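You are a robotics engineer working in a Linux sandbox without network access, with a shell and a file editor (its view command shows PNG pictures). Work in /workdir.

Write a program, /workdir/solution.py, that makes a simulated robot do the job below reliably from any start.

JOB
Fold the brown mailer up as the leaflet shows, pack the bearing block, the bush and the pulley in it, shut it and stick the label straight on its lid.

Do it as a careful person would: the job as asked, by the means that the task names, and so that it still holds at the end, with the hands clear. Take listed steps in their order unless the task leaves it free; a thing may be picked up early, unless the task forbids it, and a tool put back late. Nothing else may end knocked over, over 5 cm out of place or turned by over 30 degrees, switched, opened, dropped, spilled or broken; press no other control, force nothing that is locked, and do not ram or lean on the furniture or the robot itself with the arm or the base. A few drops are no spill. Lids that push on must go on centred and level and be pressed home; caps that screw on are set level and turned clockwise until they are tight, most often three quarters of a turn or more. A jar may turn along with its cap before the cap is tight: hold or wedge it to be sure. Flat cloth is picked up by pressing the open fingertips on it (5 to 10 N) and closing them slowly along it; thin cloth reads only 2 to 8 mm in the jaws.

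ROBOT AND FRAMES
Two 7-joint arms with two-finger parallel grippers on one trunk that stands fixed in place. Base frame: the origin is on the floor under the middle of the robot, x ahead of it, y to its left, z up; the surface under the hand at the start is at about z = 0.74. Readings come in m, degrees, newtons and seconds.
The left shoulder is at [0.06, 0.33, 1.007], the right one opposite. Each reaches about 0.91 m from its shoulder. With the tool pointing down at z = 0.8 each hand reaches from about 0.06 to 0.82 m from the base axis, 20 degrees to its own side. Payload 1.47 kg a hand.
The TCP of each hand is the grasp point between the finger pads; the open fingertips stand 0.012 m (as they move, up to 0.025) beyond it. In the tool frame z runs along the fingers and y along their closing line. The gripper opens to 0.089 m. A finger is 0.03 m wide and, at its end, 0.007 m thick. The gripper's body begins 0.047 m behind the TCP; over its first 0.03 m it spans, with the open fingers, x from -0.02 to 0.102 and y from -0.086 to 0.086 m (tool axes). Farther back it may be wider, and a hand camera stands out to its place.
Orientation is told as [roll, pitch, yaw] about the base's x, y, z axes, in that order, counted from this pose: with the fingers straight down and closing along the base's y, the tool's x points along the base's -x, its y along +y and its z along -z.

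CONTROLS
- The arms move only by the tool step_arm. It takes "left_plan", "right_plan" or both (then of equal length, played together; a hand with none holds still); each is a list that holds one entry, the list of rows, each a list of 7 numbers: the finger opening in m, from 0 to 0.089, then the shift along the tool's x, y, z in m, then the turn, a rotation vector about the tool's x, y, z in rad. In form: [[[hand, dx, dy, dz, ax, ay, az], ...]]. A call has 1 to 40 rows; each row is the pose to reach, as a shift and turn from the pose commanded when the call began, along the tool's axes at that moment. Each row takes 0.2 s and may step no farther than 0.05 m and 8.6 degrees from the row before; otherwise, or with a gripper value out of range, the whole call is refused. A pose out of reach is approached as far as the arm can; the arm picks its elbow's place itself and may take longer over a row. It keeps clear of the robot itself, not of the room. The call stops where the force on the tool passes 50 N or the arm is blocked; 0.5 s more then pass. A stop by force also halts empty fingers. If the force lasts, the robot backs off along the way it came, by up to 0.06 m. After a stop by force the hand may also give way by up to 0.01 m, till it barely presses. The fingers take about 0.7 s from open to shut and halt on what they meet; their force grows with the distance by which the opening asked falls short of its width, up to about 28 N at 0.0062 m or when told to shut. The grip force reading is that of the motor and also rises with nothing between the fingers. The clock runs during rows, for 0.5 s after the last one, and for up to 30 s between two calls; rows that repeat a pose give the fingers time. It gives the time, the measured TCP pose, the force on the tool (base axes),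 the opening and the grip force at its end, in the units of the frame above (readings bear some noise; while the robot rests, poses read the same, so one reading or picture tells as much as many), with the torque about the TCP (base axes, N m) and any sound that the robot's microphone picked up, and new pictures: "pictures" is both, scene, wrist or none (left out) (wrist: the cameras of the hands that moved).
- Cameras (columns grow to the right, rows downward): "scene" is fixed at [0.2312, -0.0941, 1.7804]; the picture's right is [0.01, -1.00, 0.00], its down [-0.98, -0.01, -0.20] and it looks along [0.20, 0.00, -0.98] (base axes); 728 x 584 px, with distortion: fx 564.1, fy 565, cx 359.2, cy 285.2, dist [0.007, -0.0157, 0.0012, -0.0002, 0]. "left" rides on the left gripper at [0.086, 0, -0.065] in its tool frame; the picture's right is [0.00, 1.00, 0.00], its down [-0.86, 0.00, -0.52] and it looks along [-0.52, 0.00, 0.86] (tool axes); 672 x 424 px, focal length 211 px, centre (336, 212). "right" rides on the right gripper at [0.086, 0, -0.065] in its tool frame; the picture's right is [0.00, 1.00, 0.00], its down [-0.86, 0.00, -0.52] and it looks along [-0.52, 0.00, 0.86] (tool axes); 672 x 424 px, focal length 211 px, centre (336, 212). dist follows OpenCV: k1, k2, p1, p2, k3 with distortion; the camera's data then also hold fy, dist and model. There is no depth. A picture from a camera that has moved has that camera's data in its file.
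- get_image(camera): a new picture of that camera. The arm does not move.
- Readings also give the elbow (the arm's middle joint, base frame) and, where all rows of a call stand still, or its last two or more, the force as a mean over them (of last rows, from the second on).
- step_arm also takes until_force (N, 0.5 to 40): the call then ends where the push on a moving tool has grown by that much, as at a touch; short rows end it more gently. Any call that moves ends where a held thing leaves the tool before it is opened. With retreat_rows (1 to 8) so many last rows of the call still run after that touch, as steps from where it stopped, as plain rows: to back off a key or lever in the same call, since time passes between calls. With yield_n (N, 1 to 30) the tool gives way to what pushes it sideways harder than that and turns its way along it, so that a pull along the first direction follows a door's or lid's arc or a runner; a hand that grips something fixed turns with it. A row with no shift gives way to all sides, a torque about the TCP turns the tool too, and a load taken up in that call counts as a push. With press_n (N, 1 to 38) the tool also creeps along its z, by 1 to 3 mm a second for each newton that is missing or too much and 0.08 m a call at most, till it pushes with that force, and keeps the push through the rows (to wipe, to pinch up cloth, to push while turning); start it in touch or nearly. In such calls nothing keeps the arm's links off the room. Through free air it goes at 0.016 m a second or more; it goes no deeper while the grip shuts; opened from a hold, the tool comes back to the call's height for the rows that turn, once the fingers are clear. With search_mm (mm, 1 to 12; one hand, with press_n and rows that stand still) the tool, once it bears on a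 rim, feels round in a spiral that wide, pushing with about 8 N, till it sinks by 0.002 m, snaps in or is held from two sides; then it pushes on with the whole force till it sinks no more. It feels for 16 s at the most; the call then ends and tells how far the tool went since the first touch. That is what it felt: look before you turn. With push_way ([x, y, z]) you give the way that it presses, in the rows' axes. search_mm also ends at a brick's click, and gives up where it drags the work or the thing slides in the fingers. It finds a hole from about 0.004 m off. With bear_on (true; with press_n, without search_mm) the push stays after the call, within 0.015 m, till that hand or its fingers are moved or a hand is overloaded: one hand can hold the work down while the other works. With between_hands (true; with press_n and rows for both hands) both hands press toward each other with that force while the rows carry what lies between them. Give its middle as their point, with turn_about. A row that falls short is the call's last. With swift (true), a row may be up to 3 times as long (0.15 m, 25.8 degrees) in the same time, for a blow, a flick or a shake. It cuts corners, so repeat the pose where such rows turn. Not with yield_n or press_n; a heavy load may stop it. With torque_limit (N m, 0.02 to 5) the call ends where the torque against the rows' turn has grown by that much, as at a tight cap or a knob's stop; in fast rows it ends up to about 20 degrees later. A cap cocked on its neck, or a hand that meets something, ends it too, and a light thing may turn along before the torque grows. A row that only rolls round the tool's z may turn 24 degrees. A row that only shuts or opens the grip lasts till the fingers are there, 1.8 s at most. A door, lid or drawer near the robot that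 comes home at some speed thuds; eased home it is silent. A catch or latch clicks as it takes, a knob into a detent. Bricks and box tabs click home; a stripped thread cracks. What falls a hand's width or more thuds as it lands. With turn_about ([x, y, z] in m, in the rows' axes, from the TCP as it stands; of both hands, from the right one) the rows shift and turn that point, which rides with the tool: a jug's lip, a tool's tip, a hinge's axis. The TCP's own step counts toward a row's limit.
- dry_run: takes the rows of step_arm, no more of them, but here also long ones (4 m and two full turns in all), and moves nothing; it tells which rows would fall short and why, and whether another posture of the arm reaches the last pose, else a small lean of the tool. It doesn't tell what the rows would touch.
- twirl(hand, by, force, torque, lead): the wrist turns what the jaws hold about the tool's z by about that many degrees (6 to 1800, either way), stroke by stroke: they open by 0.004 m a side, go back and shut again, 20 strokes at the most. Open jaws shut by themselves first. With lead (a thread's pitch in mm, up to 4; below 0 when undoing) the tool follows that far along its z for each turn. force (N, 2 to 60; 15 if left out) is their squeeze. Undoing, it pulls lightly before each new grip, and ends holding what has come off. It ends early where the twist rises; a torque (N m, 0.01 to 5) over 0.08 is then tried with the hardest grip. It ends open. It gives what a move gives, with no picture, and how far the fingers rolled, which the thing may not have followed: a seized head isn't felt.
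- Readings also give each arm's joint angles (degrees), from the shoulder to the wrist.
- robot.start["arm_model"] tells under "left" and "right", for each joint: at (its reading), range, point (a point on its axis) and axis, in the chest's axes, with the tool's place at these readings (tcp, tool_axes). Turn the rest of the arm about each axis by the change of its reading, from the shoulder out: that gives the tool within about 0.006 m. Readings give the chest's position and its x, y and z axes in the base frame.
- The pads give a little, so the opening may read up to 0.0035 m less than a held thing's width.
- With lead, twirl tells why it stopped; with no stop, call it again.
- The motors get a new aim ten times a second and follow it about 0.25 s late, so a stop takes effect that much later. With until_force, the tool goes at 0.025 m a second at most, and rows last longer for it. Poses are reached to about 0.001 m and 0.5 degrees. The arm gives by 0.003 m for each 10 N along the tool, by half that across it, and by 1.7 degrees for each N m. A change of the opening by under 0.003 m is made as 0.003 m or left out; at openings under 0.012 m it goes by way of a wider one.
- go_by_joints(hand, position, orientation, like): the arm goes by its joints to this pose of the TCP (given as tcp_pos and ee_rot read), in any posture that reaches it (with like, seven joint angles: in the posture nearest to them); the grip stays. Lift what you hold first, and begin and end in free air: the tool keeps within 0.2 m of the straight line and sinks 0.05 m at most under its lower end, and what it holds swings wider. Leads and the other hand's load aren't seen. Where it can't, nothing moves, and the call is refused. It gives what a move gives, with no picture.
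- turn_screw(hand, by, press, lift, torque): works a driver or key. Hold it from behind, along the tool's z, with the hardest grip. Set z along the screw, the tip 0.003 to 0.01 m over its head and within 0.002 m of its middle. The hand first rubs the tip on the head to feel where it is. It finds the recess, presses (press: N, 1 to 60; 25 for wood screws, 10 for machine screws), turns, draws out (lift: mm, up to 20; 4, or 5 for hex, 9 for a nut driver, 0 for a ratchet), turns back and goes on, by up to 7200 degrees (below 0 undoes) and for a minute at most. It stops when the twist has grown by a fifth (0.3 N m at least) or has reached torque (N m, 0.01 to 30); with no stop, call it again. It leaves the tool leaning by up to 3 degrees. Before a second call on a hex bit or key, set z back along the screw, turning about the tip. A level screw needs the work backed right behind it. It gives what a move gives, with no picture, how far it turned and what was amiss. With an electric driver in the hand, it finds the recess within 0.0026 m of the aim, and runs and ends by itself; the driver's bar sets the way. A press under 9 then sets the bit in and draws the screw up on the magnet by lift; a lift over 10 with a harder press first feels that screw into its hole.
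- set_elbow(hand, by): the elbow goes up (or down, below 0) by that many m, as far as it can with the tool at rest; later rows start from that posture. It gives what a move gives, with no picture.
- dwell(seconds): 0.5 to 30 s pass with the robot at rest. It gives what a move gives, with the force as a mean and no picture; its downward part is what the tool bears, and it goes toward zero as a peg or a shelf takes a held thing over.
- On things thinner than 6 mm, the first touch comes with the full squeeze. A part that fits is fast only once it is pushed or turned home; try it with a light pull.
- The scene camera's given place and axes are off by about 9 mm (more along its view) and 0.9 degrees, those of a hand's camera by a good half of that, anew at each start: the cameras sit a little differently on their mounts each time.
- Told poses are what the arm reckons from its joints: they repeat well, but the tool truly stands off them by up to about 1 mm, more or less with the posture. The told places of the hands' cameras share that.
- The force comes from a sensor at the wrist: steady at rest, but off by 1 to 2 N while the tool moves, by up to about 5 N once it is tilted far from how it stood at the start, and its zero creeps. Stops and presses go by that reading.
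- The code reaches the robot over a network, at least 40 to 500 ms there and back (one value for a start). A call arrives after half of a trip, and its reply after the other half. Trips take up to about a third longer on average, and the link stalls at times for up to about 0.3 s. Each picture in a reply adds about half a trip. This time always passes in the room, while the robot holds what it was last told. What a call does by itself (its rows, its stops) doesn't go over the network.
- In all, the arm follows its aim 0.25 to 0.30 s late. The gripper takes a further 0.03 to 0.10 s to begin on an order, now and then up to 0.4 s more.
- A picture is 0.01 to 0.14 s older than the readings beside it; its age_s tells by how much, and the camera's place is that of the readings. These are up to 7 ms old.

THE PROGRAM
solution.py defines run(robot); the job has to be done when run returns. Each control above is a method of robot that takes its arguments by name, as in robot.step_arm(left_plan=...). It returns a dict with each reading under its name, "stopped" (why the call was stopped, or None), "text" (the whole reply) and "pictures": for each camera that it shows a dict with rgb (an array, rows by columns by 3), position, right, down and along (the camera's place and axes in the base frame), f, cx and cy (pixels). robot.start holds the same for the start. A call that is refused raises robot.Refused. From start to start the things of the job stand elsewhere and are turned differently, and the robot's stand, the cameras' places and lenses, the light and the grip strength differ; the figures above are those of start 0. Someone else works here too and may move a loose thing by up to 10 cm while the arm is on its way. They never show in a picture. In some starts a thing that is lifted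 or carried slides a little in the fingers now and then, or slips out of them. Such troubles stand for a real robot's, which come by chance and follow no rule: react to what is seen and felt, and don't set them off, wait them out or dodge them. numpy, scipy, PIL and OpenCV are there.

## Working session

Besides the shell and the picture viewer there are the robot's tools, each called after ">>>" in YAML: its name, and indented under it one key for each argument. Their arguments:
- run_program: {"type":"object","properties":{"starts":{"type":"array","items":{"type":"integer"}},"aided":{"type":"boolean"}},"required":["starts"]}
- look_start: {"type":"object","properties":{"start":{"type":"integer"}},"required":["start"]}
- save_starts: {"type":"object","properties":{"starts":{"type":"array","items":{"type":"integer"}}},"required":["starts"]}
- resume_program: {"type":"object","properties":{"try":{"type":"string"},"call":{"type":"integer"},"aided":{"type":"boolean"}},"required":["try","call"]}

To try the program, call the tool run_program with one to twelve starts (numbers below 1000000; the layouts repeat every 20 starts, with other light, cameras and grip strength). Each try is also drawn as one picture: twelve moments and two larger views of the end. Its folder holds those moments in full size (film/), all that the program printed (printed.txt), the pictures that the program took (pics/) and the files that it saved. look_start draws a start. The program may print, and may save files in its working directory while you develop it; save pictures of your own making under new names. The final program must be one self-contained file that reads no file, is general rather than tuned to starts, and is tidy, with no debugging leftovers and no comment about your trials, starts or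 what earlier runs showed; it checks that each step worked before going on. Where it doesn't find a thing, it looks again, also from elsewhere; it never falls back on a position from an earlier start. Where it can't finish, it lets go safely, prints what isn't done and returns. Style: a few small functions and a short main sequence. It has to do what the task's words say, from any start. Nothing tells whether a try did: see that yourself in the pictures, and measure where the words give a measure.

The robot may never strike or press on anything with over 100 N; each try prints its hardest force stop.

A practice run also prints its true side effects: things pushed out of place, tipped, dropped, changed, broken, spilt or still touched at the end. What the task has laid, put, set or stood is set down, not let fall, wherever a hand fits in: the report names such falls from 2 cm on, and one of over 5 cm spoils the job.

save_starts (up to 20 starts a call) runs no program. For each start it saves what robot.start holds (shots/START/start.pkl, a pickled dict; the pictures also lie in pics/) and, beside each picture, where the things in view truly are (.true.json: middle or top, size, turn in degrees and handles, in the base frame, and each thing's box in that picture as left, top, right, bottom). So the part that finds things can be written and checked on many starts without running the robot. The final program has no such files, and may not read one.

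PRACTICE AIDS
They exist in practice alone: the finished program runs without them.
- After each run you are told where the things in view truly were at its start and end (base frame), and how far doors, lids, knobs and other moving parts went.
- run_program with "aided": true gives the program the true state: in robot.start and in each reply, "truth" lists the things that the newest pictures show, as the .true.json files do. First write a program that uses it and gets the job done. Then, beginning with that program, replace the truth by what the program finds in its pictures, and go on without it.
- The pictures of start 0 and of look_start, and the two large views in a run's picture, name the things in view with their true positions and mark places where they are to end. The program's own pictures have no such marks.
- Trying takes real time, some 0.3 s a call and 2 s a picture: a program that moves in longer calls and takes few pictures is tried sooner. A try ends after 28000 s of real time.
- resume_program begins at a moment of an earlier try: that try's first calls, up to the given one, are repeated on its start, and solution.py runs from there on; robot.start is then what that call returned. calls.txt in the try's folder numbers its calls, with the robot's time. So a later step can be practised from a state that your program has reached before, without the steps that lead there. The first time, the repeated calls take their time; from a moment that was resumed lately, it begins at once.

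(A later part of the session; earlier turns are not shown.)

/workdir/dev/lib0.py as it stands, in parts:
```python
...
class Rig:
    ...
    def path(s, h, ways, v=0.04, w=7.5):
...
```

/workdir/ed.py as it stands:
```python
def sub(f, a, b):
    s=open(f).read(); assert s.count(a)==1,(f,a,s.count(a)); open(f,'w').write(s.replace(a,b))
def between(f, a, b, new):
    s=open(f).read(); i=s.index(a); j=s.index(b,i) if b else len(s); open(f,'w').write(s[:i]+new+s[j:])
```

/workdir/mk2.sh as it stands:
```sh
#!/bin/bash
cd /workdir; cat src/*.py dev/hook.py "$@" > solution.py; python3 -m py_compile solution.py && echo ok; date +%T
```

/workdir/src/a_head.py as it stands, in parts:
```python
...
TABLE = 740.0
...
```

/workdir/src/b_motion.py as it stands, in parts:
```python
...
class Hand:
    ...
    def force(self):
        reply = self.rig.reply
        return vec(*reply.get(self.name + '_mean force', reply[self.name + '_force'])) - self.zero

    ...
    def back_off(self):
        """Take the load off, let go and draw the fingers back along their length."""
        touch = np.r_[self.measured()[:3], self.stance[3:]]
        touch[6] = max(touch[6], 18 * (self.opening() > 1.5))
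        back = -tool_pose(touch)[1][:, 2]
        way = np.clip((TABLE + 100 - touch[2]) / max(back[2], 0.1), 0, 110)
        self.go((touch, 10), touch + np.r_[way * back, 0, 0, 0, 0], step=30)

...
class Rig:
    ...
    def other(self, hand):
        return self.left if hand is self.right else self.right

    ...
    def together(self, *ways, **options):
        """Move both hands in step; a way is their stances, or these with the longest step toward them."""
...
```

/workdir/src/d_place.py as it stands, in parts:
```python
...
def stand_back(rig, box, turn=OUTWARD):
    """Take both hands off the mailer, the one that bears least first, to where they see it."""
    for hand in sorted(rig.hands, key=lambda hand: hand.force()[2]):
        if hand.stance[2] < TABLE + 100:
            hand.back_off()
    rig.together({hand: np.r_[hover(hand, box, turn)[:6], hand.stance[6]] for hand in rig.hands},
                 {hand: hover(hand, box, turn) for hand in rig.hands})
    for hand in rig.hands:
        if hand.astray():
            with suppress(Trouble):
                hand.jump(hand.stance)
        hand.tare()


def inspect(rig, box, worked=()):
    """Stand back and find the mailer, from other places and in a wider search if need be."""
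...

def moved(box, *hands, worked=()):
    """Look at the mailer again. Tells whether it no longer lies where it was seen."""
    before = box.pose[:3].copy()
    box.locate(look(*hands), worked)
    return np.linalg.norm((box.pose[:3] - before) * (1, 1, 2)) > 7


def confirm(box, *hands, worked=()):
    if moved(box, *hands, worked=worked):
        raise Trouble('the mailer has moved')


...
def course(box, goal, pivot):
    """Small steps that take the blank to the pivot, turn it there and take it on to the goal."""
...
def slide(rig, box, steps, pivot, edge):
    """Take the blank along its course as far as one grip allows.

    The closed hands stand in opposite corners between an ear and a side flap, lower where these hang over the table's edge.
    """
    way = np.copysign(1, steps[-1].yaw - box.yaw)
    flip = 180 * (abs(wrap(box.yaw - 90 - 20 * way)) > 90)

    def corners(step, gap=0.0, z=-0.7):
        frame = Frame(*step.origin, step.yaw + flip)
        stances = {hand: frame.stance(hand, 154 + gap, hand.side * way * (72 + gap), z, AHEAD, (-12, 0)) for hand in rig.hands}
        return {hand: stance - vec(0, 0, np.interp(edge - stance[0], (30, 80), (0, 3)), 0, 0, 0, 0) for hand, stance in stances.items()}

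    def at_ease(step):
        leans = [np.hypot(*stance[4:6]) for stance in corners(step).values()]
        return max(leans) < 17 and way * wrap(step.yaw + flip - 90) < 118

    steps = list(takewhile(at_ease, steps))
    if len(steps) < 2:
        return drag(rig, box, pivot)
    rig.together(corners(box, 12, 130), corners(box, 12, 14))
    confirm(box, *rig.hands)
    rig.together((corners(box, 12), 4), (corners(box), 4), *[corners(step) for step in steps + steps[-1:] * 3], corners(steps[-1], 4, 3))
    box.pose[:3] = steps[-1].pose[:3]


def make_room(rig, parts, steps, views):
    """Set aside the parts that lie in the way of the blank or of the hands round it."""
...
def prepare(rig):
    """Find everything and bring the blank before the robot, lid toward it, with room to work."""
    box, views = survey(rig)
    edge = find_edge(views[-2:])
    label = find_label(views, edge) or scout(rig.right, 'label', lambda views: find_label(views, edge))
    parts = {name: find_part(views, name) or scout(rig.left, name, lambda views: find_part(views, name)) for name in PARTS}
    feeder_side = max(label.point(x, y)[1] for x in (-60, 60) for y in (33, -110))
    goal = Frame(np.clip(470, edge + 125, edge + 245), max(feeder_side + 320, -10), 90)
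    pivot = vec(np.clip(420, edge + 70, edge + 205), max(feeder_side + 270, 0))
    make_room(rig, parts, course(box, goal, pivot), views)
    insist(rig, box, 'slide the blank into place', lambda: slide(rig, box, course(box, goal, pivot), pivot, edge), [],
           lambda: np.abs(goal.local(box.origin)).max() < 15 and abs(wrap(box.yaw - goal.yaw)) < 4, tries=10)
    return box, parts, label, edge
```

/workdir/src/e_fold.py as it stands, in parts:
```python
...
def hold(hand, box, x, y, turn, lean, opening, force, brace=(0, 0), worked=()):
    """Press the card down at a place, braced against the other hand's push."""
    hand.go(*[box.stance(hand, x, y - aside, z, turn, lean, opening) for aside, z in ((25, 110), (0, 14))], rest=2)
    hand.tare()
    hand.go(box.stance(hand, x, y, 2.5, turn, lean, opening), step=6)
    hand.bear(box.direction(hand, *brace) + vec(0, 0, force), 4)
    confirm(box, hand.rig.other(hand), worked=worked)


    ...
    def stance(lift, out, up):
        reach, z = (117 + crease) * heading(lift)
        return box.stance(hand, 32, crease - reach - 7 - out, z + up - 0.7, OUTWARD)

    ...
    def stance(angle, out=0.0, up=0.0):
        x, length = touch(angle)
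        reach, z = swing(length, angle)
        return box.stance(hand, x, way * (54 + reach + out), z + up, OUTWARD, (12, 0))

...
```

```bash
cd /workdir; tail -12 runs/122_start24/log.txt | cut -c1-200; grep -B3 -A4 "stand_back" runs/122_start21/log.txt | sed -n 1,14p | cut -c1-200; python3 - <<'E'
import pickle
s=pickle.load(open('/workdir/shots/0/start.pkl','rb'))
for j in s['arm_model']['right']['joints'] if 'joints' in s['arm_model']['right'] else []: print(j['range'])
print(s['arm_model']['right'].keys() if hasattr(s['arm_model']['right'],'keys') else '')
E
for s in 21 22 29 31 33; do echo "-- $s"; sed -n '/===== slide the blank/,/===== start the/p' runs/122_start$s/log.txt | cut -c1-150 | grep "LOOK insp\|drag" | awk '{$2="";print}' | sed 's/ err.*//; s/LOOK inspect<prepare//'; done; sed -n '/===== slide the blank/,/===== start the/p' runs/122_start21/log.txt | head -12 | cut -c1-170
```

```text
44 t=89 slide<prepare l tip [-71.3 198.2] 5.6 err [-0.2  0.3  1.2] F [ 0.3 -0.2] 0.4 op 0.0 q3 154 q7 -126 
44 t=89 slide<prepare r tip [  -0.9 -145.8] 4.8 err [-0.2 -0.5  0.4] F [-0.1 -0.2] -0.1 op 0.0 q3 -2 q7 165 
45 t=91 back_off<stand_back r tip [-144.8   76.1] 68.5 err [-0.  0.  0.] F [-0.   0.1] 0.0 op 0.0 q3 -4 q7 167 
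46 t=92 back_off<stand_back r tip [-144.8   76.3] 67.6 err [-0.  0.  0.] F [0.1 0.2] -0.1 op 0.0 q3 -4 q7 167 
47 t=93 back_off<stand_back r tip [-144.8   76.3] 67.6 err [-0.  0.  0.] F [-0.   0.1] -0.1 op 0.0 q3 -4 q7 167 
48 t=94 back_off<stand_back r tip [-144.8   76.3] 67.6 err [-0.  0.  0.] F [-0.   0.1] -0.1 op 0.0 q3 -4 q7 167 
49 t=96 back_off<let_go l tip [-138.   -76.4] 100.5 err [ 0.1 -0.2  0.5] F [0.  0.1] 0.1 op 0.0 q3 143 q7 -118 
50 t=98 let_go<run l tip [-138.3  -76.2] 200.4 err [-0.2 -0.1  0.4] F [-0.5  0.5] -0.4 op 0.0 q3 135 q7 -111 
51 t=99 back_off<let_go r tip [-138.4   76.2] 99.5 err [-0.5  0.1 -0.5] F [-0.2  0.3] -0.1 op 0.0 q3 -4 q7 168 
52 t=100 let_go<run r tip [-138.2   76.5] 199.1 err [-0.3  0.3 -0.9] F [-0.3  0.1] -0.1 op 0.0 q3 -5 q7 172 
steps intplac@39 end@52
label [-287.5  292.7] yaw -46 [0.815, 0.816]
===== slide the blank into place 32
33 t=61 slide<prepare l tip [172.8 -39.4] 127.5 err [0. 0. 0.] F [0.1 0. ] -0.2 op 0.0 q3 -92 q7 5 
33 t=61 slide<prepare r tip [166.2  84.5] 131.9 err [-0.  0.  0.] F [-0.4 -0.5] 0.0 op 0.0 q3 -31 q7 108 
34 t=66 stand_back<inspect l tip [113.6 164.2] 170.6 err [-1.4 -0.6  0.6] F [-0.4  0. ] 0.3 op 88.8 q3 -79 q7 156 
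34 t=66 stand_back<inspect r tip [  80.9 -184.8] 169.1 err [ 0.7 -0.5 -0.9] F [-0.  -0.1] 0.0 op 88.8 q3 -50 q7 101 
38 t=70 LOOK inspect<prepare [0.87, 0.86]  at [484.  -53.   29.4] tilt 0 err [ 0.1  0.3 -0.2] 
39 t=77 slide<prepare l tip [165.8 -84.4] 15.2 err [-0.2 -0.4 -0.2] F [-0.1 -0.2] 0.3 op 0.0 q3 7 q7 -16 
39 t=77 slide<prepare r tip [166.2  83.7] 15.7 err [ 0.2 -0.3  0.3] F [-0.3  0.1] 0.0 op 0.0 q3 -31 q7 98 
41 t=77 LOOK confirm<slide [0.67, 0.43]  at [484.  -53.   29.4] tilt 0 err [-0.7 -0.2 -0.6] 
43 t=89 slide<prepare l tip [152.2 145.9] 5.5 err [ 0.4 -0.7  1.1] F [0.1 0. ] 0.3 op 0.0 q3 -6 q7 34 
43 t=89 slide<prepare r tip [133.9 -57.3] 3.8 err [ 0.4  0.  -0.6] F [-1.   0.7] 0.5 op 0.0 q3 -32 q7 38 
44 t=91 back_off<stand_back l tip [137.2 -76.4] 100.1 err [-0.3  0.2  0.1] F [ 0.2 -0.2] 0.2 op 0.0 q3 -4 q7 33 
45 t=92 back_off<stand_back r tip [138.1  75.9] 100.5 err [ 0.3 -0.5  0.5] F [-0.8 -0.6] 0.1 op 0.0 q3 -31 q7 44 
46 t=96 stand_back<inspect l tip [199.9 -20.2] 170.8 err [-0.1 -0.2  0.8] F [0.1 0.3] 0.1 op 88.8 q3 -12 q7 108 
dict_keys(['at', 'range', 'point', 'axis', 'slides', 'tcp', 'tool_axes'])
-- 21
38   [0.87, 0.86] at [484. -53. 29.4] tilt 0
48   [0.82, 0.9] at [498. -3. 76.1] tilt 0
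57   [0.81, 0.82] at [479. -3. 86.6] tilt 0
-- 22
37  drag<slide l tip [ 216. -171.8] 199.5
38  drag<slide r tip [ 0.1 37.4] 13.8
39  LOOK confirm<drag [0.91] at [572. 9. 157.6] tilt 0
40  drag<slide r tip [-153.3 21.8] 2.9
45   [0.79, 0.74] at [469. 61. 157.6] tilt 0
55   [0.77, 0.75] at [468. 82. 91.1] tilt 0
64   [0.77, 0.77] at [470. 97. 90.6] tilt 0
-- 29
48   [0.91, 0.93] at [469. 54. 25.5] tilt 0
59   [0.85, 0.85] at [466. 162. 90.] tilt 0
-- 31
49   [0.83, 0.8] at [435. 33. 153.2] tilt 0
59   [0.85, 0.83] at [466. 13. 90.6] tilt 0
-- 33
49   [0.75, 0.83] at [475. 196. 91.1] tilt 0
===== slide the blank into place 32
33 t=61 slide<prepare l tip [172.8 -39.4] 127.5 err [0. 0. 0.] F [0.1 0. ] -0.2 op 0.0 q3 -92 q7 5 
33 t=61 slide<prepare r tip [166.2  84.5] 131.9 err [-0.  0.  0.] F [-0.4 -0.5] 0.0 op 0.0 q3 -31 q7 108 
34 t=66 stand_back<inspect l tip [113.6 164.2] 170.6 err [-1.4 -0.6  0.6] F [-0.4  0. ] 0.3 op 88.8 q3 -79 q7 156 
34 t=66 stand_back<inspect r tip [  80.9 -184.8] 169.1 err [ 0.7 -0.5 -0.9] F [-0.  -0.1] 0.0 op 88.8 q3 -50 q7 101 
38 t=70 LOOK inspect<prepare [0.87, 0.86]  at [484.  -53.   29.4] tilt 0 err [ 0.1  0.3 -0.2] 
39 t=77 slide<prepare l tip [165.8 -84.4] 15.2 err [-0.2 -0.4 -0.2] F [-0.1 -0.2] 0.3 op 0.0 q3 7 q7 -16 
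39 t=77 slide<prepare r tip [166.2  83.7] 15.7 err [ 0.2 -0.3  0.3] F [-0.3  0.1] 0.0 op 0.0 q3 -31 q7 98 
41 t=77 LOOK confirm<slide [0.67, 0.43]  at [484.  -53.   29.4] tilt 0 err [-0.7 -0.2 -0.6] 
43 t=89 slide<prepare l tip [152.2 145.9] 5.5 err [ 0.4 -0.7  1.1] F [0.1 0. ] 0.3 op 0.0 q3 -6 q7 34 
43 t=89 slide<prepare r tip [133.9 -57.3] 3.8 err [ 0.4  0.  -0.6] F [-1.   0.7] 0.5 op 0.0 q3 -32 q7 38 
44 t=91 back_off<stand_back l tip [137.2 -76.4] 100.1 err [-0.3  0.2  0.1] F [ 0.2 -0.2] 0.2 op 0.0 q3 -4 q7 33 
```

```bash
cd /workdir; cat > /tmp/e.py <<'E'
import sys; sys.path.insert(0, '/workdir')
from ed import *
sub('src/d_place.py', """    for hand in sorted(rig.hands, key=lambda hand: hand.force()[2]):
        if hand.stance[2] < TABLE + 100:
            hand.back_off()
""", """    low = [hand for hand in sorted(rig.hands, key=lambda hand: hand.force()[2]) if hand.stance[2] < TABLE + 100]
    try:
        for hand in low:
            hand.back_off()
    except Trouble:  # one arm may be in the other's way
        for hand in reversed(low):
            hand.back_off()
""")
sub('src/d_place.py', """def moved(box, *hands, worked=()):""", """def moved(box, *hands, worked=(), by=7):""")
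sub('src/d_place.py', """(1, 1, 2)) > 7""", """(1, 1, 2)) > by""")
sub('src/d_place.py', """def confirm(box, *hands, worked=()):
    if moved(box, *hands, worked=worked):""", """def confirm(box, *hands, **options):
    if moved(box, *hands, **options):""")
sub('src/e_fold.py', "    confirm(box, hand.rig.other(hand), worked=worked)", "    confirm(box, hand.rig.other(hand), worked=worked, by=12)")
sub('src/d_place.py', """    rig.together((corners(box, 12), 4), (corners(box), 4), *[corners(step) for step in steps + steps[-1:] * 3], corners(steps[-1], 4, 3))""",
"""    rig.together((corners(box, 12), 4), (corners(box), 4), *[corners(step) for step in steps + steps[-1:] * 3],
                 *[corners(steps[-1], 4, z) for z in (3, 110)])""")
sub('src/d_place.py', """    make_room(rig, parts, course(box, goal, pivot), views)
""", """    make_room(rig, parts, course(box, goal, pivot), views)
    inspect(rig, box)
""")
E
python3 /tmp/e.py; ./mk2.sh
```

```text
ok
18:19:40
```

>>> run_program:
  starts: [24,28,32,34,35,38,39]
  aided: true

```text
start 24: the program ran to its end; ended at 943 s after 441 calls; force stops 0; side effects: none; picture: runs/123_start24/film.png
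truly, at the start (base frame, m): brown mailer middle [0.404, 0.135, 0.741], turned -104.0 degrees; bearing block middle [0.618, 0.259, 0.748], turned -12.0 degrees; brown mailer inside top [0.407, 0.134, 0.743], turned -104.0 degrees; bush middle [0.514, 0.471, 0.748], turned -173.0 degrees; pulley middle [0.353, 0.366, 0.748], turned 162.0 degrees; label middle [0.559, -0.231, 0.815], turned -73.0 degrees; brown mailer right back ear middle [0.457, -0.001, 0.741], turned to 0.0 degrees (shut 90.0, open 0.0); brown mailer right lid wing middle [0.542, -0.013, 0.741], turned to 0.0 degrees (shut 90.0, open 0.0); brown mailer back wall middle [0.487, 0.114, 0.741], turned to -0.0 degrees (shut 90.0, open 0.0); brown mailer right outer wall middle [0.373, 0.008, 0.741], turned to -0.0 degrees (shut 90.0, open 0.0); brown mailer right wall top middle [0.364, -0.026, 0.741], turned to 0.0 degrees (shut 90.0, open 0.0); brown mailer lid middle [0.568, 0.094, 0.741], turned to -0.0 degrees (shut 90.0, open 0.0); brown mailer right inner wall middle [0.356, -0.059, 0.741], turned to 0.0 degrees (shut 90.0, open 0.0); brown mailer right front ear middle [0.294, 0.039, 0.741], turned to -0.0 degrees (shut 90.0, open 0.0); brown mailer tuck flap middle [0.646, 0.075, 0.741], turned to -0.0 degrees (shut 90.0, open 0.0); brown mailer front wall middle [0.321, 0.155, 0.741], turned to 0.0 degrees (shut 90.0, open 0.0)
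truly, at the end (base frame, m): label middle [0.465, 0.188, 0.804], turned -87.0 degrees; brown mailer right wall top middle [0.461, 0.266, 0.805], turned to 85.7 degrees (shut 90.0, open 0.0); brown mailer right outer wall middle [0.461, 0.269, 0.773], turned to 89.6 degrees (shut 90.0, open 0.0); brown mailer right lid wing middle [0.461, 0.257, 0.779], turned to 91.8 degrees (shut 90.0, open 0.0); brown mailer left wall top middle [0.471, 0.076, 0.805], turned to 85.3 degrees (shut 90.0, open 0.0); brown mailer right inner wall middle [0.461, 0.262, 0.774], turned to 93.7 degrees (shut 90.0, open 0.0); brown mailer left outer wall middle [0.471, 0.073, 0.773], turned to 89.6 degrees (shut 90.0, open 0.0); brown mailer left inner wall middle [0.471, 0.08, 0.774], turned to 94.0 degrees (shut 90.0, open 0.0); brown mailer lid middle [0.466, 0.171, 0.802], turned to 91.3 degrees (shut 90.0, open 0.0); brown mailer front wall middle [0.521, 0.174, 0.773], turned to 89.2 degrees (shut 90.0, open 0.0); brown mailer back wall middle [0.413, 0.168, 0.773], turned to 91.2 degrees (shut 90.0, open 0.0); label feeder middle [0.607, -0.217, 0.777], turned -73.0 degrees
truly, parts that move: brown mailer right back ear turns from 90 (shut) to 0 (open) degrees: 0 at the start, -21.8 to 164.8 on the way, 89.5 at the end; brown mailer right lid wing turns from 90 (shut) to 0 (open) degrees: 0 at the start, 0 to 172 on the way, 91.8 at the end; brown mailer back wall turns from 90 (shut) to 0 (open) degrees: -0 at the start, -0 to 145.6 on the way, 91.2 at the end; brown mailer right outer wall turns from 90 (shut) to 0 (open) degrees: -0 at the start, -0.1 to 90.4 on the way, 89.6 at the end; brown mailer right wall top turns from 90 (shut) to 0 (open) degrees: 0 at the start, -0.5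 to 88.4 on the way, 85.7 at the end; brown mailer lid turns from 90 (shut) to 0 (open) degrees: -0 at the start, -6.5 to 91.4 on the way, 91.3 at the end; brown mailer right inner wall turns from 90 (shut) to 0 (open) degrees: 0 at the start, 0 to 131 on the way, 93.7 at the end; brown mailer right front ear turns from 90 (shut) to 0 (open) degrees: -0 at the start, -1 to 164.1 on the way, 89.5 at the end
survey err [ 0.1 -0.3] 0.2 [0.79, 0.86, 0.76, 0.67, 0.86, 0.82] [ 4.  -2.2  4.7 -0.3 -0.3 -0.3] [ 2.3  4.7  1.9  0.3 -0.1 -0.1]
set the bearing block aside: it slipped out
pack the bearing block: it slipped out
The mailer is folded, packed, shut and labelled.
steps intplac@54 thecrea@78 bacwall@111 frowall@123 earin@135 earin@150 sidwall@165 sidwall@209 beabloc@238 thebush@279 thepull@300 thetuck@329 thewing@339 thewing@349 thelid@359 thelid@373 labon@401 end@441
label [17.   0.1] yaw 0 [0.802, 0.806]

start 28: the program ran to its end; ended at 840 s after 400 calls; force stops 0; side effects: none; picture: runs/123_start28/film.png
truly, at the start (base frame, m): brown mailer middle [0.448, -0.14, 0.741], turned -103.0 degrees; bearing block middle [0.615, 0.338, 0.748], turned 77.0 degrees; brown mailer inside top [0.452, -0.141, 0.743], turned -103.0 degrees; bush middle [0.685, 0.202, 0.748], turned -19.0 degrees; pulley middle [0.569, 0.094, 0.748], turned -25.0 degrees; label middle [0.521, -0.477, 0.815], turned -80.0 degrees; brown mailer right back ear middle [0.502, -0.275, 0.741], turned to 0.0 degrees (shut 90.0, open 0.0); brown mailer right outer wall middle [0.418, -0.267, 0.741], turned to -0.0 degrees (shut 90.0, open 0.0); brown mailer right wall top middle [0.41, -0.301, 0.741], turned to 0.0 degrees (shut 90.0, open 0.0); brown mailer right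 lid wing middle [0.588, -0.286, 0.741], turned to 0.0 degrees (shut 90.0, open 0.0); brown mailer right inner wall middle [0.402, -0.334, 0.741], turned to 0.0 degrees (shut 90.0, open 0.0); brown mailer left inner wall middle [0.493, 0.054, 0.741], turned to 0.0 degrees (shut 90.0, open 0.0); label feeder middle [0.571, -0.468, 0.777], turned -80.0 degrees; brown mailer back wall middle [0.531, -0.16, 0.741], turned to -0.0 degrees (shut 90.0, open 0.0); brown mailer left wall top middle [0.485, 0.02, 0.741], turned to 0.0 degrees (shut 90.0, open 0.0); brown mailer lid middle [0.613, -0.179, 0.741], turned to -0.0 degrees (shut 90.0, open 0.0)
truly, at the end (base frame, m): label middle [0.457, 0.012, 0.804], turned -94.0 degrees; brown mailer right wall top middle [0.461, 0.088, 0.805], turned to 86.2 degrees (shut 90.0, open 0.0); brown mailer left wall top middle [0.447, -0.102, 0.805], turned to 87.3 degrees (shut 90.0, open 0.0); brown mailer right outer wall middle [0.461, 0.091, 0.773], turned to 89.6 degrees (shut 90.0, open 0.0); brown mailer left outer wall middle [0.447, -0.106, 0.773], turned to 89.6 degrees (shut 90.0, open 0.0); brown mailer right lid wing middle [0.459, 0.079, 0.779], turned to 91.8 degrees (shut 90.0, open 0.0); brown mailer right inner wall middle [0.46, 0.084, 0.774], turned to 93.2 degrees (shut 90.0, open 0.0); brown mailer left lid wing middle [0.447, -0.093, 0.779], turned to 91.8 degrees (shut 90.0, open 0.0); brown mailer left inner wall middle [0.447, -0.098, 0.774], turned to 92.1 degrees (shut 90.0, open 0.0); brown mailer lid middle [0.454, -0.007, 0.802], turned to 91.4 degrees (shut 90.0, open 0.0); brown mailer front wall middle [0.508, -0.011, 0.773], turned to 89.2 degrees (shut 90.0, open 0.0); brown mailer back wall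 middle [0.401, -0.003, 0.773], turned to 91.2 degrees (shut 90.0, open 0.0); label feeder middle [0.571, -0.468, 0.777], turned -80.0 degrees; leaflet middle [0.885, -0.175, 0.873], turned -102.0 degrees
truly, parts that move: brown mailer right back ear turns from 90 (shut) to 0 (open) degrees: 0 at the start, -24.9 to 164.6 on the way, 89.5 at the end; brown mailer right outer wall turns from 90 (shut) to 0 (open) degrees: -0 at the start, -1.7 to 90.4 on the way, 89.6 at the end; brown mailer right wall top turns from 90 (shut) to 0 (open) degrees: 0 at the start, -0.4 to 87.9 on the way, 86.2 at the end; brown mailer right lid wing turns from 90 (shut) to 0 (open) degrees: 0 at the start, 0 to 172 on the way, 91.8 at the end; brown mailer right inner wall turns from 90 (shut) to 0 (open) degrees: 0 at the start, 0 to 131.6 on the way, 93.2 at the end; brown mailer left inner wall turns from 90 (shut) to 0 (open) degrees: 0 at the start, -0.2 to 133.8 on the way, 92.1 at the end; brown mailer back wall turns from 90 (shut) to 0 (open) degrees: -0 at the start, -0 to 146.7 on the way, 91.2 at the end; brown mailer left wall top turns from 90 (shut) to 0 (open) degrees: 0 at the start, -0.7 to 92.7 on the way, 87.3 at the end
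survey err [-0.5  0.4] 0.0 [0.9, 0.85, 0.74, 0.67, 0.9, 0.77] [4.  3.2 8.5 0.1 0.2 0.2] [ 3.3  0.3  9.8 -0.3 -0.   0.1]
44 t=93 LOOK confirm<slide [0.76, 0.0] BAD at [398.   -6.  168.5] tilt 0 err [ 0.3 -2.9 -0.3] 
86 t=182 LOOK inspect<stand_walls [0.55, 0.46] BAD at [459.  -10.   89.4] tilt 25 err [ 1.2 -4.6  0.2] fw=26/81 bw=27/1
The mailer is folded, packed, shut and labelled.
steps intplac@33 thecrea@56 bacwall@86 frowall@99 earin@111 earin@126 sidwall@141 sidwall@186 beabloc@217 thebush@237 thepull@258 thetuck@287 thewing@297 thewing@307 thelid@318 thelid@332 labon@359 end@400
label [19.2 -1.7] yaw 0 [0.802, 0.806]

start 32: the program ran to its end; ended at 863 s after 421 calls; force stops 1, the hardest at 50 N; side effects: none; picture: runs/123_start32/film.png
truly, at the start (base frame, m): brown mailer middle [0.482, -0.031, 0.741], turned -120.0 degrees; bearing block middle [0.622, 0.339, 0.748], turned 115.0 degrees; brown mailer inside top [0.485, -0.033, 0.743], turned -120.0 degrees; bush middle [0.578, 0.217, 0.748], turned 62.0 degrees; pulley middle [0.433, 0.304, 0.748], turned -125.0 degrees; label middle [0.448, -0.394, 0.815], turned -55.0 degrees; brown mailer right back ear middle [0.496, -0.176, 0.741], turned to 0.0 degrees (shut 90.0, open 0.0); brown mailer right outer wall middle [0.417, -0.144, 0.741], turned to -0.0 degrees (shut 90.0, open 0.0); brown mailer right wall top middle [0.4, -0.174, 0.741], turned to 0.0 degrees (shut 90.0, open 0.0); brown mailer back wall middle [0.556, -0.073, 0.741], turned to -0.0 degrees (shut 90.0, open 0.0); brown mailer right lid wing middle [0.574, -0.211, 0.741], turned to 0.0 degrees (shut 90.0, open 0.0); brown mailer right inner wall middle [0.383, -0.204, 0.741], turned to 0.0 degrees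 (shut 90.0, open 0.0); brown mailer lid middle [0.629, -0.115, 0.741], turned to -0.0 degrees (shut 90.0, open 0.0); brown mailer right front ear middle [0.35, -0.092, 0.741], turned to -0.0 degrees (shut 90.0, open 0.0); brown mailer front wall middle [0.408, 0.012, 0.741], turned to 0.0 degrees (shut 90.0, open 0.0); label feeder middle [0.489, -0.365, 0.777], turned -55.0 degrees
truly, at the end (base frame, m): label middle [0.455, 0.048, 0.804], turned -91.0 degrees; brown mailer right wall top middle [0.455, 0.125, 0.805], turned to 86.8 degrees (shut 90.0, open 0.0); brown mailer left wall top middle [0.452, -0.066, 0.805], turned to 86.3 degrees (shut 90.0, open 0.0); brown mailer right outer wall middle [0.455, 0.128, 0.773], turned to 89.6 degrees (shut 90.0, open 0.0); brown mailer left outer wall middle [0.452, -0.069, 0.773], turned to 89.6 degrees (shut 90.0, open 0.0); brown mailer right lid wing middle [0.453, 0.116, 0.779], turned to 91.3 degrees (shut 90.0, open 0.0); brown mailer left lid wing middle [0.451, -0.057, 0.779], turned to 92.0 degrees (shut 90.0, open 0.0); brown mailer right inner wall middle [0.455, 0.121, 0.774], turned to 92.6 degrees (shut 90.0, open 0.0); brown mailer left inner wall middle [0.452, -0.062, 0.774], turned to 93.1 degrees (shut 90.0, open 0.0); brown mailer lid middle [0.453, 0.029, 0.802], turned to 91.3 degrees (shut 90.0, open 0.0); label feeder middle [0.489, -0.365, 0.777], turned -55.0 degrees; brown mailer front wall middle [0.508, 0.029, 0.773], turned to 89.2 degrees (shut 90.0, open 0.0); brown mailer back wall middle [0.4, 0.03, 0.773], turned to 91.2 degrees (shut 90.0, open 0.0)
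truly, parts that move: brown mailer right back ear turns from 90 (shut) to 0 (open) degrees: 0 at the start, -24.2 to 165.3 on the way, 89.5 at the end; brown mailer right outer wall turns from 90 (shut) to 0 (open) degrees: -0 at the start, -0.9 to 90.4 on the way, 89.6 at the end; brown mailer right wall top turns from 90 (shut) to 0 (open) degrees: 0 at the start, 0 to 91.3 on the way, 86.8 at the end; brown mailer back wall turns from 90 (shut) to 0 (open) degrees: -0 at the start, -0 to 146.4 on the way, 91.2 at the end; brown mailer right lid wing turns from 90 (shut) to 0 (open) degrees: 0 at the start, 0 to 172 on the way, 91.3 at the end; brown mailer right inner wall turns from 90 (shut) to 0 (open) degrees: 0 at the start, -0.1 to 130.9 on the way, 92.6 at the end; brown mailer lid turns from 90 (shut) to 0 (open) degrees: -0 at the start, -7 to 91.4 on the way, 91.3 at the end; brown mailer right front ear turns from 90 (shut) to 0 (open) degrees: -0 at the start, -1 to 163.5 on the way, 89.5 at the end
survey err [0.  0.7] -0.1 [0.86, 0.83, 0.81, 0.78, 0.89, 0.84] [ 2.2 -1.  -2.1 -0.3  0.2  0.2] [ 1.2 -7.3  3.3 -0.4 -0.4 -0.1]
start the creases: the arm was stopped: stopped in row 2 (right hand): the force on the tool passed its limit at 50 N (the readings are from after the stop); the commanded pose is now the measured one
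88 t=171 LOOK inspect<stand_walls [0.66, 0.56] BAD at [461.   25.   92.5] tilt 24 err [ 0.7 -5.6 -0.2] fw=4/68 bw=24/1
105 t=199 LOOK inspect<stand_walls [0.5, 0.44] BAD at [460.   25.   93.1] tilt 24 err [ 1.4 -5.7  0. ] fw=25/80 bw=28/1
The mailer is folded, packed, shut and labelled.
steps intplac@42 thecrea@58 bacwall@105 frowall@119 earin@131 earin@146 sidwall@163 sidwall@208 beabloc@239 thebush@259 thepull@280 thetuck@309 thewing@320 thewing@330 thelid@340 thelid@354 labon@381 end@421
label [19.  -1.8] yaw -0 [0.802, 0.806]

start 34: the program ran to its end; ended at 945 s after 437 calls; force stops 2, the hardest at 50 N; side effects: none; picture: runs/123_start34/film.png
truly, at the start (base frame, m): brown mailer middle [0.552, 0.094, 0.741], turned -175.0 degrees; bearing block middle [0.454, 0.525, 0.748], turned 24.0 degrees; brown mailer inside top [0.552, 0.09, 0.743], turned -175.0 degrees; bush middle [0.461, 0.366, 0.748], turned -88.0 degrees; pulley middle [0.339, 0.305, 0.748], turned 75.0 degrees; label middle [0.389, -0.309, 0.815], turned -108.0 degrees; brown mailer right back ear middle [0.44, 0.001, 0.742], turned to 0.0 degrees (shut 90.0, open 0.0); brown mailer right lid wing middle [0.455, -0.084, 0.742], turned to 0.0 degrees (shut 90.0, open 0.0); brown mailer back wall middle [0.559, 0.008, 0.741], turned to -0.0 degrees (shut 90.0, open 0.0); brown mailer lid middle [0.565, -0.075, 0.741], turned to 0.0 degrees (shut 90.0, open 0.0); brown mailer right outer wall middle [0.422, 0.084, 0.741], turned to -0.0 degrees (shut 90.0, open 0.0); brown mailer right wall top middle [0.388, 0.081, 0.741], turned to -0.0 degrees (shut 90.0, open 0.0); brown mailer right inner wall middle [0.353, 0.078, 0.741], turned to 0.0 degrees (shut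 90.0, open 0.0); brown mailer tuck flap middle [0.572, -0.155, 0.741], turned to -0.0 degrees (shut 90.0, open 0.0); brown mailer right front ear middle [0.427, 0.168, 0.742], turned to 0.0 degrees (shut 90.0, open 0.0); brown mailer left lid wing middle [0.675, -0.067, 0.741], turned to 0.0 degrees (shut 90.0, open 0.0)
truly, at the end (base frame, m): label middle [0.456, 0.087, 0.804], turned -87.0 degrees; brown mailer left wall top middle [0.464, -0.028, 0.805], turned to 86.6 degrees (shut 90.0, open 0.0); brown mailer right wall top middle [0.45, 0.162, 0.805], turned to 86.2 degrees (shut 90.0, open 0.0); brown mailer left outer wall middle [0.464, -0.031, 0.773], turned to 89.6 degrees (shut 90.0, open 0.0); brown mailer right outer wall middle [0.45, 0.166, 0.773], turned to 89.6 degrees (shut 90.0, open 0.0); brown mailer left lid wing middle [0.462, -0.019, 0.779], turned to 92.0 degrees (shut 90.0, open 0.0); brown mailer left inner wall middle [0.463, -0.024, 0.774], turned to 92.8 degrees (shut 90.0, open 0.0); brown mailer right lid wing middle [0.45, 0.154, 0.779], turned to 91.3 degrees (shut 90.0, open 0.0); brown mailer right inner wall middle [0.451, 0.159, 0.774], turned to 93.2 degrees (shut 90.0, open 0.0); brown mailer lid middle [0.457, 0.067, 0.802], turned to 91.3 degrees (shut 90.0, open 0.0); label feeder middle [0.437, -0.325, 0.777], turned -109.0 degrees; brown mailer front wall middle [0.511, 0.071, 0.773], turned to 89.2 degrees (shut 90.0, open 0.0); brown mailer back wall middle [0.404, 0.064, 0.773], turned to 91.2 degrees (shut 90.0, open 0.0); leaflet middle [0.879, -0.007, 0.873], turned -91.0 degrees
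truly, parts that move: brown mailer right back ear turns from 90 (shut) to 0 (open) degrees: 0 at the start, -23.7 to 165.8 on the way, 89.5 at the end; brown mailer right lid wing turns from 90 (shut) to 0 (open) degrees: 0 at the start, 0 to 172 on the way, 91.3 at the end; brown mailer back wall turns from 90 (shut) to 0 (open) degrees: -0 at the start, -0 to 146.2 on the way, 91.2 at the end; brown mailer lid turns from 90 (shut) to 0 (open) degrees: 0 at the start, -6.2 to 91.4 on the way, 91.3 at the end; brown mailer right outer wall turns from 90 (shut) to 0 (open) degrees: -0 at the start, -0 to 90.4 on the way, 89.6 at the end; brown mailer right wall top turns from 90 (shut) to 0 (open) degrees: -0 at the start, -0.6 to 89.3 on the way, 86.2 at the end; brown mailer right inner wall turns from 90 (shut) to 0 (open) degrees: 0 at the start, 0 to 130.8 on the way, 93.2 at the end; brown mailer tuck flap turns from 90 (shut) to 0 (open) degrees: -0 at the start, -0 to 117.2 on the way, 88.3 at the end
survey err [ 0.4 -0.1] -0.1 [0.89, 0.83, 0.89, 0.86, 0.9, 0.88] [-2.4 -1.7 -5.   0.2 -0.7 -0.1] [ 6.7  4.3 -2.5  0.1  0.1  0.4]
set the pulley aside: it slipped out
start the creases: the arm was stopped: stopped in row 2 (right hand): the force on the tool passed its limit at 50 N (the readings are from after the stop); the commanded pose is now the measured one
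start the creases: the arm was stopped: stopped in row 2 (right hand): the force on the tool passed its limit at 50 N (the readings are from after the stop); the commanded pose is now the measured one
The mailer is folded, packed, shut and labelled.
steps intplac@42 thecrea@59 bacwall@122 frowall@135 earin@147 earin@162 sidwall@177 sidwall@222 beabloc@253 thebush@273 thepull@294 thetuck@323 thewing@333 thewing@343 thelid@353 thelid@368 labon@397 end@437
label [20.  -0.4] yaw -1 [0.802, 0.806]

start 35: the program ran to its end; ended at 862 s after 406 calls; force stops 0; side effects: none; picture: runs/123_start35/film.png
truly, at the start (base frame, m): brown mailer middle [0.573, 0.14, 0.741], turned -176.0 degrees; bearing block middle [0.442, 0.297, 0.748], turned 139.0 degrees; brown mailer inside top [0.573, 0.136, 0.743], turned -176.0 degrees; bush middle [0.389, 0.485, 0.748], turned -39.0 degrees; pulley middle [0.536, 0.415, 0.748], turned -47.0 degrees; label middle [0.417, -0.259, 0.815], turned -124.0 degrees; brown mailer right lid wing middle [0.475, -0.037, 0.741], turned to 0.0 degrees (shut 90.0, open 0.0); brown mailer lid middle [0.585, -0.029, 0.741], turned to -0.0 degrees (shut 90.0, open 0.0); brown mailer back wall middle [0.579, 0.055, 0.741], turned to -0.0 degrees (shut 90.0, open 0.0); brown mailer right back ear middle [0.461, 0.048, 0.741], turned to 0.0 degrees (shut 90.0, open 0.0); brown mailer tuck flap middle [0.591, -0.109, 0.741], turned to -0.0 degrees (shut 90.0, open 0.0); brown mailer right outer wall middle [0.443, 0.131, 0.741], turned to -0.0 degrees (shut 90.0, open 0.0); brown mailer left lid wing middle [0.695, -0.021, 0.741], turned to 0.0 degrees (shut 90.0, open 0.0); brown mailer right wall top middle [0.409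, 0.128, 0.741], turned to 0.0 degrees (shut 90.0, open 0.0); brown mailer left back ear middle [0.698, 0.065, 0.741], turned to 0.0 degrees (shut 90.0, open 0.0); brown mailer right inner wall middle [0.374, 0.126, 0.741], turned to 0.0 degrees (shut 90.0, open 0.0)
truly, at the end (base frame, m): label middle [0.455, 0.142, 0.804], turned -85.0 degrees; brown mailer left wall top middle [0.466, 0.029, 0.805], turned to 86.1 degrees (shut 90.0, open 0.0); brown mailer right wall top middle [0.448, 0.219, 0.805], turned to 86.4 degrees (shut 90.0, open 0.0); brown mailer left outer wall middle [0.467, 0.026, 0.773], turned to 89.6 degrees (shut 90.0, open 0.0); brown mailer right outer wall middle [0.448, 0.222, 0.773], turned to 89.6 degrees (shut 90.0, open 0.0); brown mailer left lid wing middle [0.465, 0.038, 0.779], turned to 91.1 degrees (shut 90.0, open 0.0); brown mailer left inner wall middle [0.466, 0.033, 0.774], turned to 93.2 degrees (shut 90.0, open 0.0); brown mailer right lid wing middle [0.448, 0.21, 0.779], turned to 91.7 degrees (shut 90.0, open 0.0); brown mailer right inner wall middle [0.449, 0.215, 0.774], turned to 93.0 degrees (shut 90.0, open 0.0); brown mailer lid middle [0.457, 0.124, 0.802], turned to 91.3 degrees (shut 90.0, open 0.0); brown mailer front wall middle [0.512, 0.129, 0.773], turned to 89.2 degrees (shut 90.0, open 0.0); brown mailer back wall middle [0.404, 0.119, 0.773], turned to 91.2 degrees (shut 90.0, open 0.0); label feeder middle [0.458, -0.287, 0.777], turned -124.0 degrees; leaflet middle [0.905, 0.229, 0.873], turned -89.0 degrees
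truly, parts that move: brown mailer right lid wing turns from 90 (shut) to 0 (open) degrees: 0 at the start, 0 to 172 on the way, 91.7 at the end; brown mailer lid turns from 90 (shut) to 0 (open) degrees: -0 at the start, -7.4 to 91.4 on the way, 91.3 at the end; brown mailer back wall turns from 90 (shut) to 0 (open) degrees: -0 at the start, -0 to 145.7 on the way, 91.2 at the end; brown mailer right back ear turns from 90 (shut) to 0 (open) degrees: 0 at the start, -22.3 to 164.6 on the way, 89.5 at the end; brown mailer tuck flap turns from 90 (shut) to 0 (open) degrees: -0 at the start, -0 to 117.5 on the way, 88.3 at the end; brown mailer right outer wall turns from 90 (shut) to 0 (open) degrees: -0 at the start, -0.1 to 90.4 on the way, 89.6 at the end; brown mailer left lid wing turns from 90 (shut) to 0 (open) degrees: 0 at the start, -10 to 172 on the way, 91.1 at the end; brown mailer right wall top turns from 90 (shut) to 0 (open) degrees: 0 at the start, -0.5 to 88.2 on the way, 86.4 at the end
survey err [-0.2 -0.2] 0.1 [0.88, 0.9, 0.86, 0.87, 0.84, 0.9] [-1.8 -0.4  2.6 -0.3 -0.4  0.2] [  7.1  -1.9 -15.    0.1  -0.1  -0.3]
93 t=192 LOOK inspect<stand_walls [0.5, 0.62] BAD at [464.  126.   91.3] tilt 25 err [-0.9 -3.8  0. ] fw=23/81 bw=27/1
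314 t=686 LOOK inspect<bend [0.79, 0.77] BAD at [458.  125.   95.7] tilt 0 err [-0.   0.8 -0.5] t=60/-99 rR=90/86 rL=90/87 iwR=90/93 wR=79/91
The mailer is folded, packed, shut and labelled.
steps intplac@31 thecrea@61 bacwall@93 frowall@107 earin@119 earin@134 sidwall@149 sidwall@192 beabloc@223 thebush@243 thepull@264 thetuck@293 thewing@303 thewing@314 thelid@324 thelid@338 labon@366 end@406
label [18.1  0.4] yaw -0 [0.802, 0.806]

start 38: the program ran to its end; ended at 793 s after 399 calls; force stops 0; side effects: none; picture: runs/123_start38/film.png
truly, at the start (base frame, m): brown mailer middle [0.49, -0.035, 0.741], turned -7.0 degrees; bearing block middle [0.387, 0.312, 0.748], turned -57.0 degrees; brown mailer inside top [0.49, -0.031, 0.743], turned -7.0 degrees; bush middle [0.37, 0.204, 0.748], turned 98.0 degrees; pulley middle [0.563, 0.298, 0.748], turned 87.0 degrees; label middle [0.507, -0.349, 0.815], turned -120.0 degrees; brown mailer front wall middle [0.479, -0.12, 0.741], turned to 0.0 degrees (shut 90.0, open 0.0); brown mailer left front ear middle [0.362, -0.104, 0.741], turned to -0.0 degrees (shut 90.0, open 0.0); brown mailer left outer wall middle [0.361, -0.02, 0.741], turned to -0.0 degrees (shut 90.0, open 0.0); brown mailer right front ear middle [0.597, -0.133, 0.741], turned to -0.0 degrees (shut 90.0, open 0.0); brown mailer left wall top middle [0.326, -0.015, 0.741], turned to -0.0 degrees (shut 90.0, open 0.0); brown mailer back wall middle [0.5, 0.05, 0.741], turned to -0.0 degrees (shut 90.0, open 0.0); brown mailer left lid wing middle [0.401, 0.146, 0.741], turned to 0.0 degrees (shut 90.0, open 0.0); brown mailer right outer wall middle [0.619, -0.051, 0.741], turned to -0.0 degrees (shut 90.0, open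 0.0); brown mailer left back ear middle [0.382, 0.063, 0.741], turned to 0.0 degrees (shut 90.0, open 0.0); brown mailer tuck flap middle [0.52, 0.212, 0.741], turned to -0.0 degrees (shut 90.0, open 0.0)
truly, at the end (base frame, m): label middle [0.453, 0.057, 0.804], turned -85.0 degrees; brown mailer left wall top middle [0.463, -0.057, 0.805], turned to 86.0 degrees (shut 90.0, open 0.0); brown mailer right wall top middle [0.445, 0.132, 0.805], turned to 89.1 degrees (shut 90.0, open 0.0); brown mailer left outer wall middle [0.463, -0.061, 0.773], turned to 89.6 degrees (shut 90.0, open 0.0); brown mailer right outer wall middle [0.445, 0.135, 0.773], turned to 89.6 degrees (shut 90.0, open 0.0); brown mailer left lid wing middle [0.461, -0.049, 0.779], turned to 91.5 degrees (shut 90.0, open 0.0); brown mailer right lid wing middle [0.445, 0.123, 0.779], turned to 90.9 degrees (shut 90.0, open 0.0); brown mailer left inner wall middle [0.463, -0.054, 0.774], turned to 93.3 degrees (shut 90.0, open 0.0); brown mailer right inner wall middle [0.445, 0.128, 0.774], turned to 90.2 degrees (shut 90.0, open 0.0); brown mailer lid middle [0.454, 0.037, 0.802], turned to 91.4 degrees (shut 90.0, open 0.0); brown mailer front wall middle [0.508, 0.042, 0.773], turned to 89.2 degrees (shut 90.0, open 0.0); brown mailer back wall middle [0.401, 0.032, 0.773], turned to 91.2 degrees (shut 90.0, open 0.0); label feeder middle [0.55, -0.374, 0.777], turned -120.0 degrees; leaflet middle [0.894, -0.067, 0.873], turned -92.0 degrees
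truly, parts that move: brown mailer front wall turns from 90 (shut) to 0 (open) degrees: 0 at the start, 0 to 140.9 on the way, 89.2 at the end; brown mailer left front ear turns from 90 (shut) to 0 (open) degrees: -0 at the start, -9.4 to 164.4 on the way, 89.5 at the end; brown mailer left outer wall turns from 90 (shut) to 0 (open) degrees: -0 at the start, -0.4 to 90.4 on the way, 89.6 at the end; brown mailer right front ear turns from 90 (shut) to 0 (open) degrees: -0 at the start, -1 to 163.6 on the way, 89.5 at the end; brown mailer left wall top turns from 90 (shut) to 0 (open) degrees: -0 at the start, -0.6 to 87.5 on the way, 86 at the end; brown mailer back wall turns from 90 (shut) to 0 (open) degrees: -0 at the start, -0 to 146.4 on the way, 91.2 at the end; brown mailer left lid wing turns from 90 (shut) to 0 (open) degrees: 0 at the start, -8.8 to 172 on the way, 91.5 at the end; brown mailer right outer wall turns from 90 (shut) to 0 (open) degrees: -0 at the start, -0.1 to 90.4 on the way, 89.6 at the end
survey err [ 0.3 -1. ] -0.1 [0.78, 0.9, 0.86, 0.79, 0.89, 0.79] [ 1.8  2.4 -2.2 -0.2 -0.2 -0.1] [-1.4  2.6 -4.2 -0.5 -0.2  0.2]
88 t=163 LOOK inspect<stand_walls [0.57, 0.48] BAD at [461.   38.   91.9] tilt 25 err [-0.7 -4.9  0.1] fw=26/80 bw=27/1
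The mailer is folded, packed, shut and labelled.
steps intplac@43 thecrea@58 bacwall@88 frowall@101 earin@113 earin@128 sidwall@143 sidwall@188 beabloc@218 thebush@238 thepull@258 thetuck@287 thewing@297 thewing@307 thelid@317 thelid@331 labon@359 end@399
label [20.  -0.8] yaw -0 [0.802, 0.806]

start 39: the program ran to its end; ended at 824 s after 392 calls; force stops 0; side effects: none; picture: runs/123_start39/film.png
truly, at the start (base frame, m): brown mailer middle [0.647, -0.042, 0.741], turned 120.0 degrees; bearing block middle [0.566, 0.269, 0.748], turned 114.0 degrees; brown mailer inside top [0.644, -0.044, 0.743], turned 120.0 degrees; bush middle [0.539, 0.378, 0.748], turned 115.0 degrees; pulley middle [0.692, 0.225, 0.748], turned -62.0 degrees; label middle [0.595, -0.381, 0.815], turned -84.0 degrees; brown mailer tuck flap middle [0.431, -0.166, 0.741], turned to -0.0 degrees (shut 90.0, open 0.0); brown mailer lid middle [0.5, -0.126, 0.741], turned to -0.0 degrees (shut 90.0, open 0.0); brown mailer right lid wing middle [0.445, -0.031, 0.741], turned to 0.0 degrees (shut 90.0, open 0.0); brown mailer back wall middle [0.573, -0.085, 0.741], turned to -0.0 degrees (shut 90.0, open 0.0); brown mailer left lid wing middle [0.555, -0.222, 0.741], turned to 0.0 degrees (shut 90.0, open 0.0); brown mailer right inner wall middle [0.549, 0.131, 0.741], turned to 0.0 degrees (shut 90.0, open 0.0); brown mailer right back ear middle [0.515, 0.019, 0.741], turned to 0.0 degrees (shut 90.0, open 0.0); brown mailer right wall top middle [0.566, 0.101, 0.741], turned to 0.0 degrees (shut 90.0, open 0.0); brown mailer left back ear middle [0.633, -0.187, 0.741], turned to 0.0 degrees (shut 90.0, open 0.0); brown mailer right outer wall middle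 [0.583, 0.071, 0.741], turned to -0.0 degrees (shut 90.0, open 0.0)
truly, at the end (base frame, m): label middle [0.536, 0.025, 0.804], turned -92.0 degrees; brown mailer right wall top middle [0.538, 0.1, 0.805], turned to 86.3 degrees (shut 90.0, open 0.0); brown mailer left wall top middle [0.53, -0.09, 0.805], turned to 86.4 degrees (shut 90.0, open 0.0); brown mailer right outer wall middle [0.539, 0.103, 0.773], turned to 89.6 degrees (shut 90.0, open 0.0); brown mailer left outer wall middle [0.53, -0.093, 0.773], turned to 89.6 degrees (shut 90.0, open 0.0); brown mailer right lid wing middle [0.537, 0.092, 0.779], turned to 91.2 degrees (shut 90.0, open 0.0); brown mailer left lid wing middle [0.529, -0.081, 0.779], turned to 91.8 degrees (shut 90.0, open 0.0); brown mailer right inner wall middle [0.538, 0.096, 0.774], turned to 93.0 degrees (shut 90.0, open 0.0); brown mailer left inner wall middle [0.53, -0.086, 0.774], turned to 92.9 degrees (shut 90.0, open 0.0); brown mailer lid middle [0.534, 0.005, 0.802], turned to 91.3 degrees (shut 90.0, open 0.0); label feeder middle [0.645, -0.376, 0.777], turned -84.0 degrees; brown mailer front wall middle [0.588, 0.003, 0.773], turned to 89.2 degrees (shut 90.0, open 0.0); brown mailer tuck flap middle [0.585, 0.003, 0.772], turned to 88.3 degrees (shut 90.0, open 0.0); brown mailer back wall middle [0.481, 0.008, 0.773], turned to 91.2 degrees (shut 90.0, open 0.0)
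truly, parts that move: brown mailer tuck flap turns from 90 (shut) to 0 (open) degrees: -0 at the start, -0 to 116.4 on the way, 88.3 at the end; brown mailer lid turns from 90 (shut) to 0 (open) degrees: -0 at the start, -8.1 to 91.4 on the way, 91.3 at the end; brown mailer right lid wing turns from 90 (shut) to 0 (open) degrees: 0 at the start, 0 to 172 on the way, 91.2 at the end; brown mailer back wall turns from 90 (shut) to 0 (open) degrees: -0 at the start, -0.1 to 144 on the way, 91.2 at the end; brown mailer left lid wing turns from 90 (shut) to 0 (open) degrees: 0 at the start, -9.2 to 172 on the way, 91.8 at the end; brown mailer right inner wall turns from 90 (shut) to 0 (open) degrees: 0 at the start, 0 to 129.9 on the way, 93 at the end; brown mailer right back ear turns from 90 (shut) to 0 (open) degrees: 0 at the start, -17.8 to 164.7 on the way, 89.5 at the end; brown mailer right wall top turns from 90 (shut) to 0 (open) degrees: 0 at the start, 0 to 87.8 on the way, 86.3 at the end
survey err [0.6 0.1] -0.0 [0.71, 0.7, 0.76, 0.68, 0.83, 0.71] [-0.3  2.9  0.2 -0.  -0.2  0.2] [-2.3  1.1  1.5  0.5  0.4 -0.2]
77 t=148 LOOK inspect<stand_walls [0.44, 0.31] BAD at [526.    7.   90.6] tilt 25 err [ 0.5 -8.2  0.1] fw=31/81 bw=28/1
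The mailer is folded, packed, shut and labelled.
steps intplac@32 thecrea@47 bacwall@77 frowall@92 earin@105 earin@120 sidwall@136 sidwall@180 beabloc@211 thebush@231 thepull@251 thetuck@280 thewing@290 thewing@300 thelid@310 thelid@324 labon@351 end@392
label [20.1 -1. ] yaw 1 [0.802, 0.806]
```

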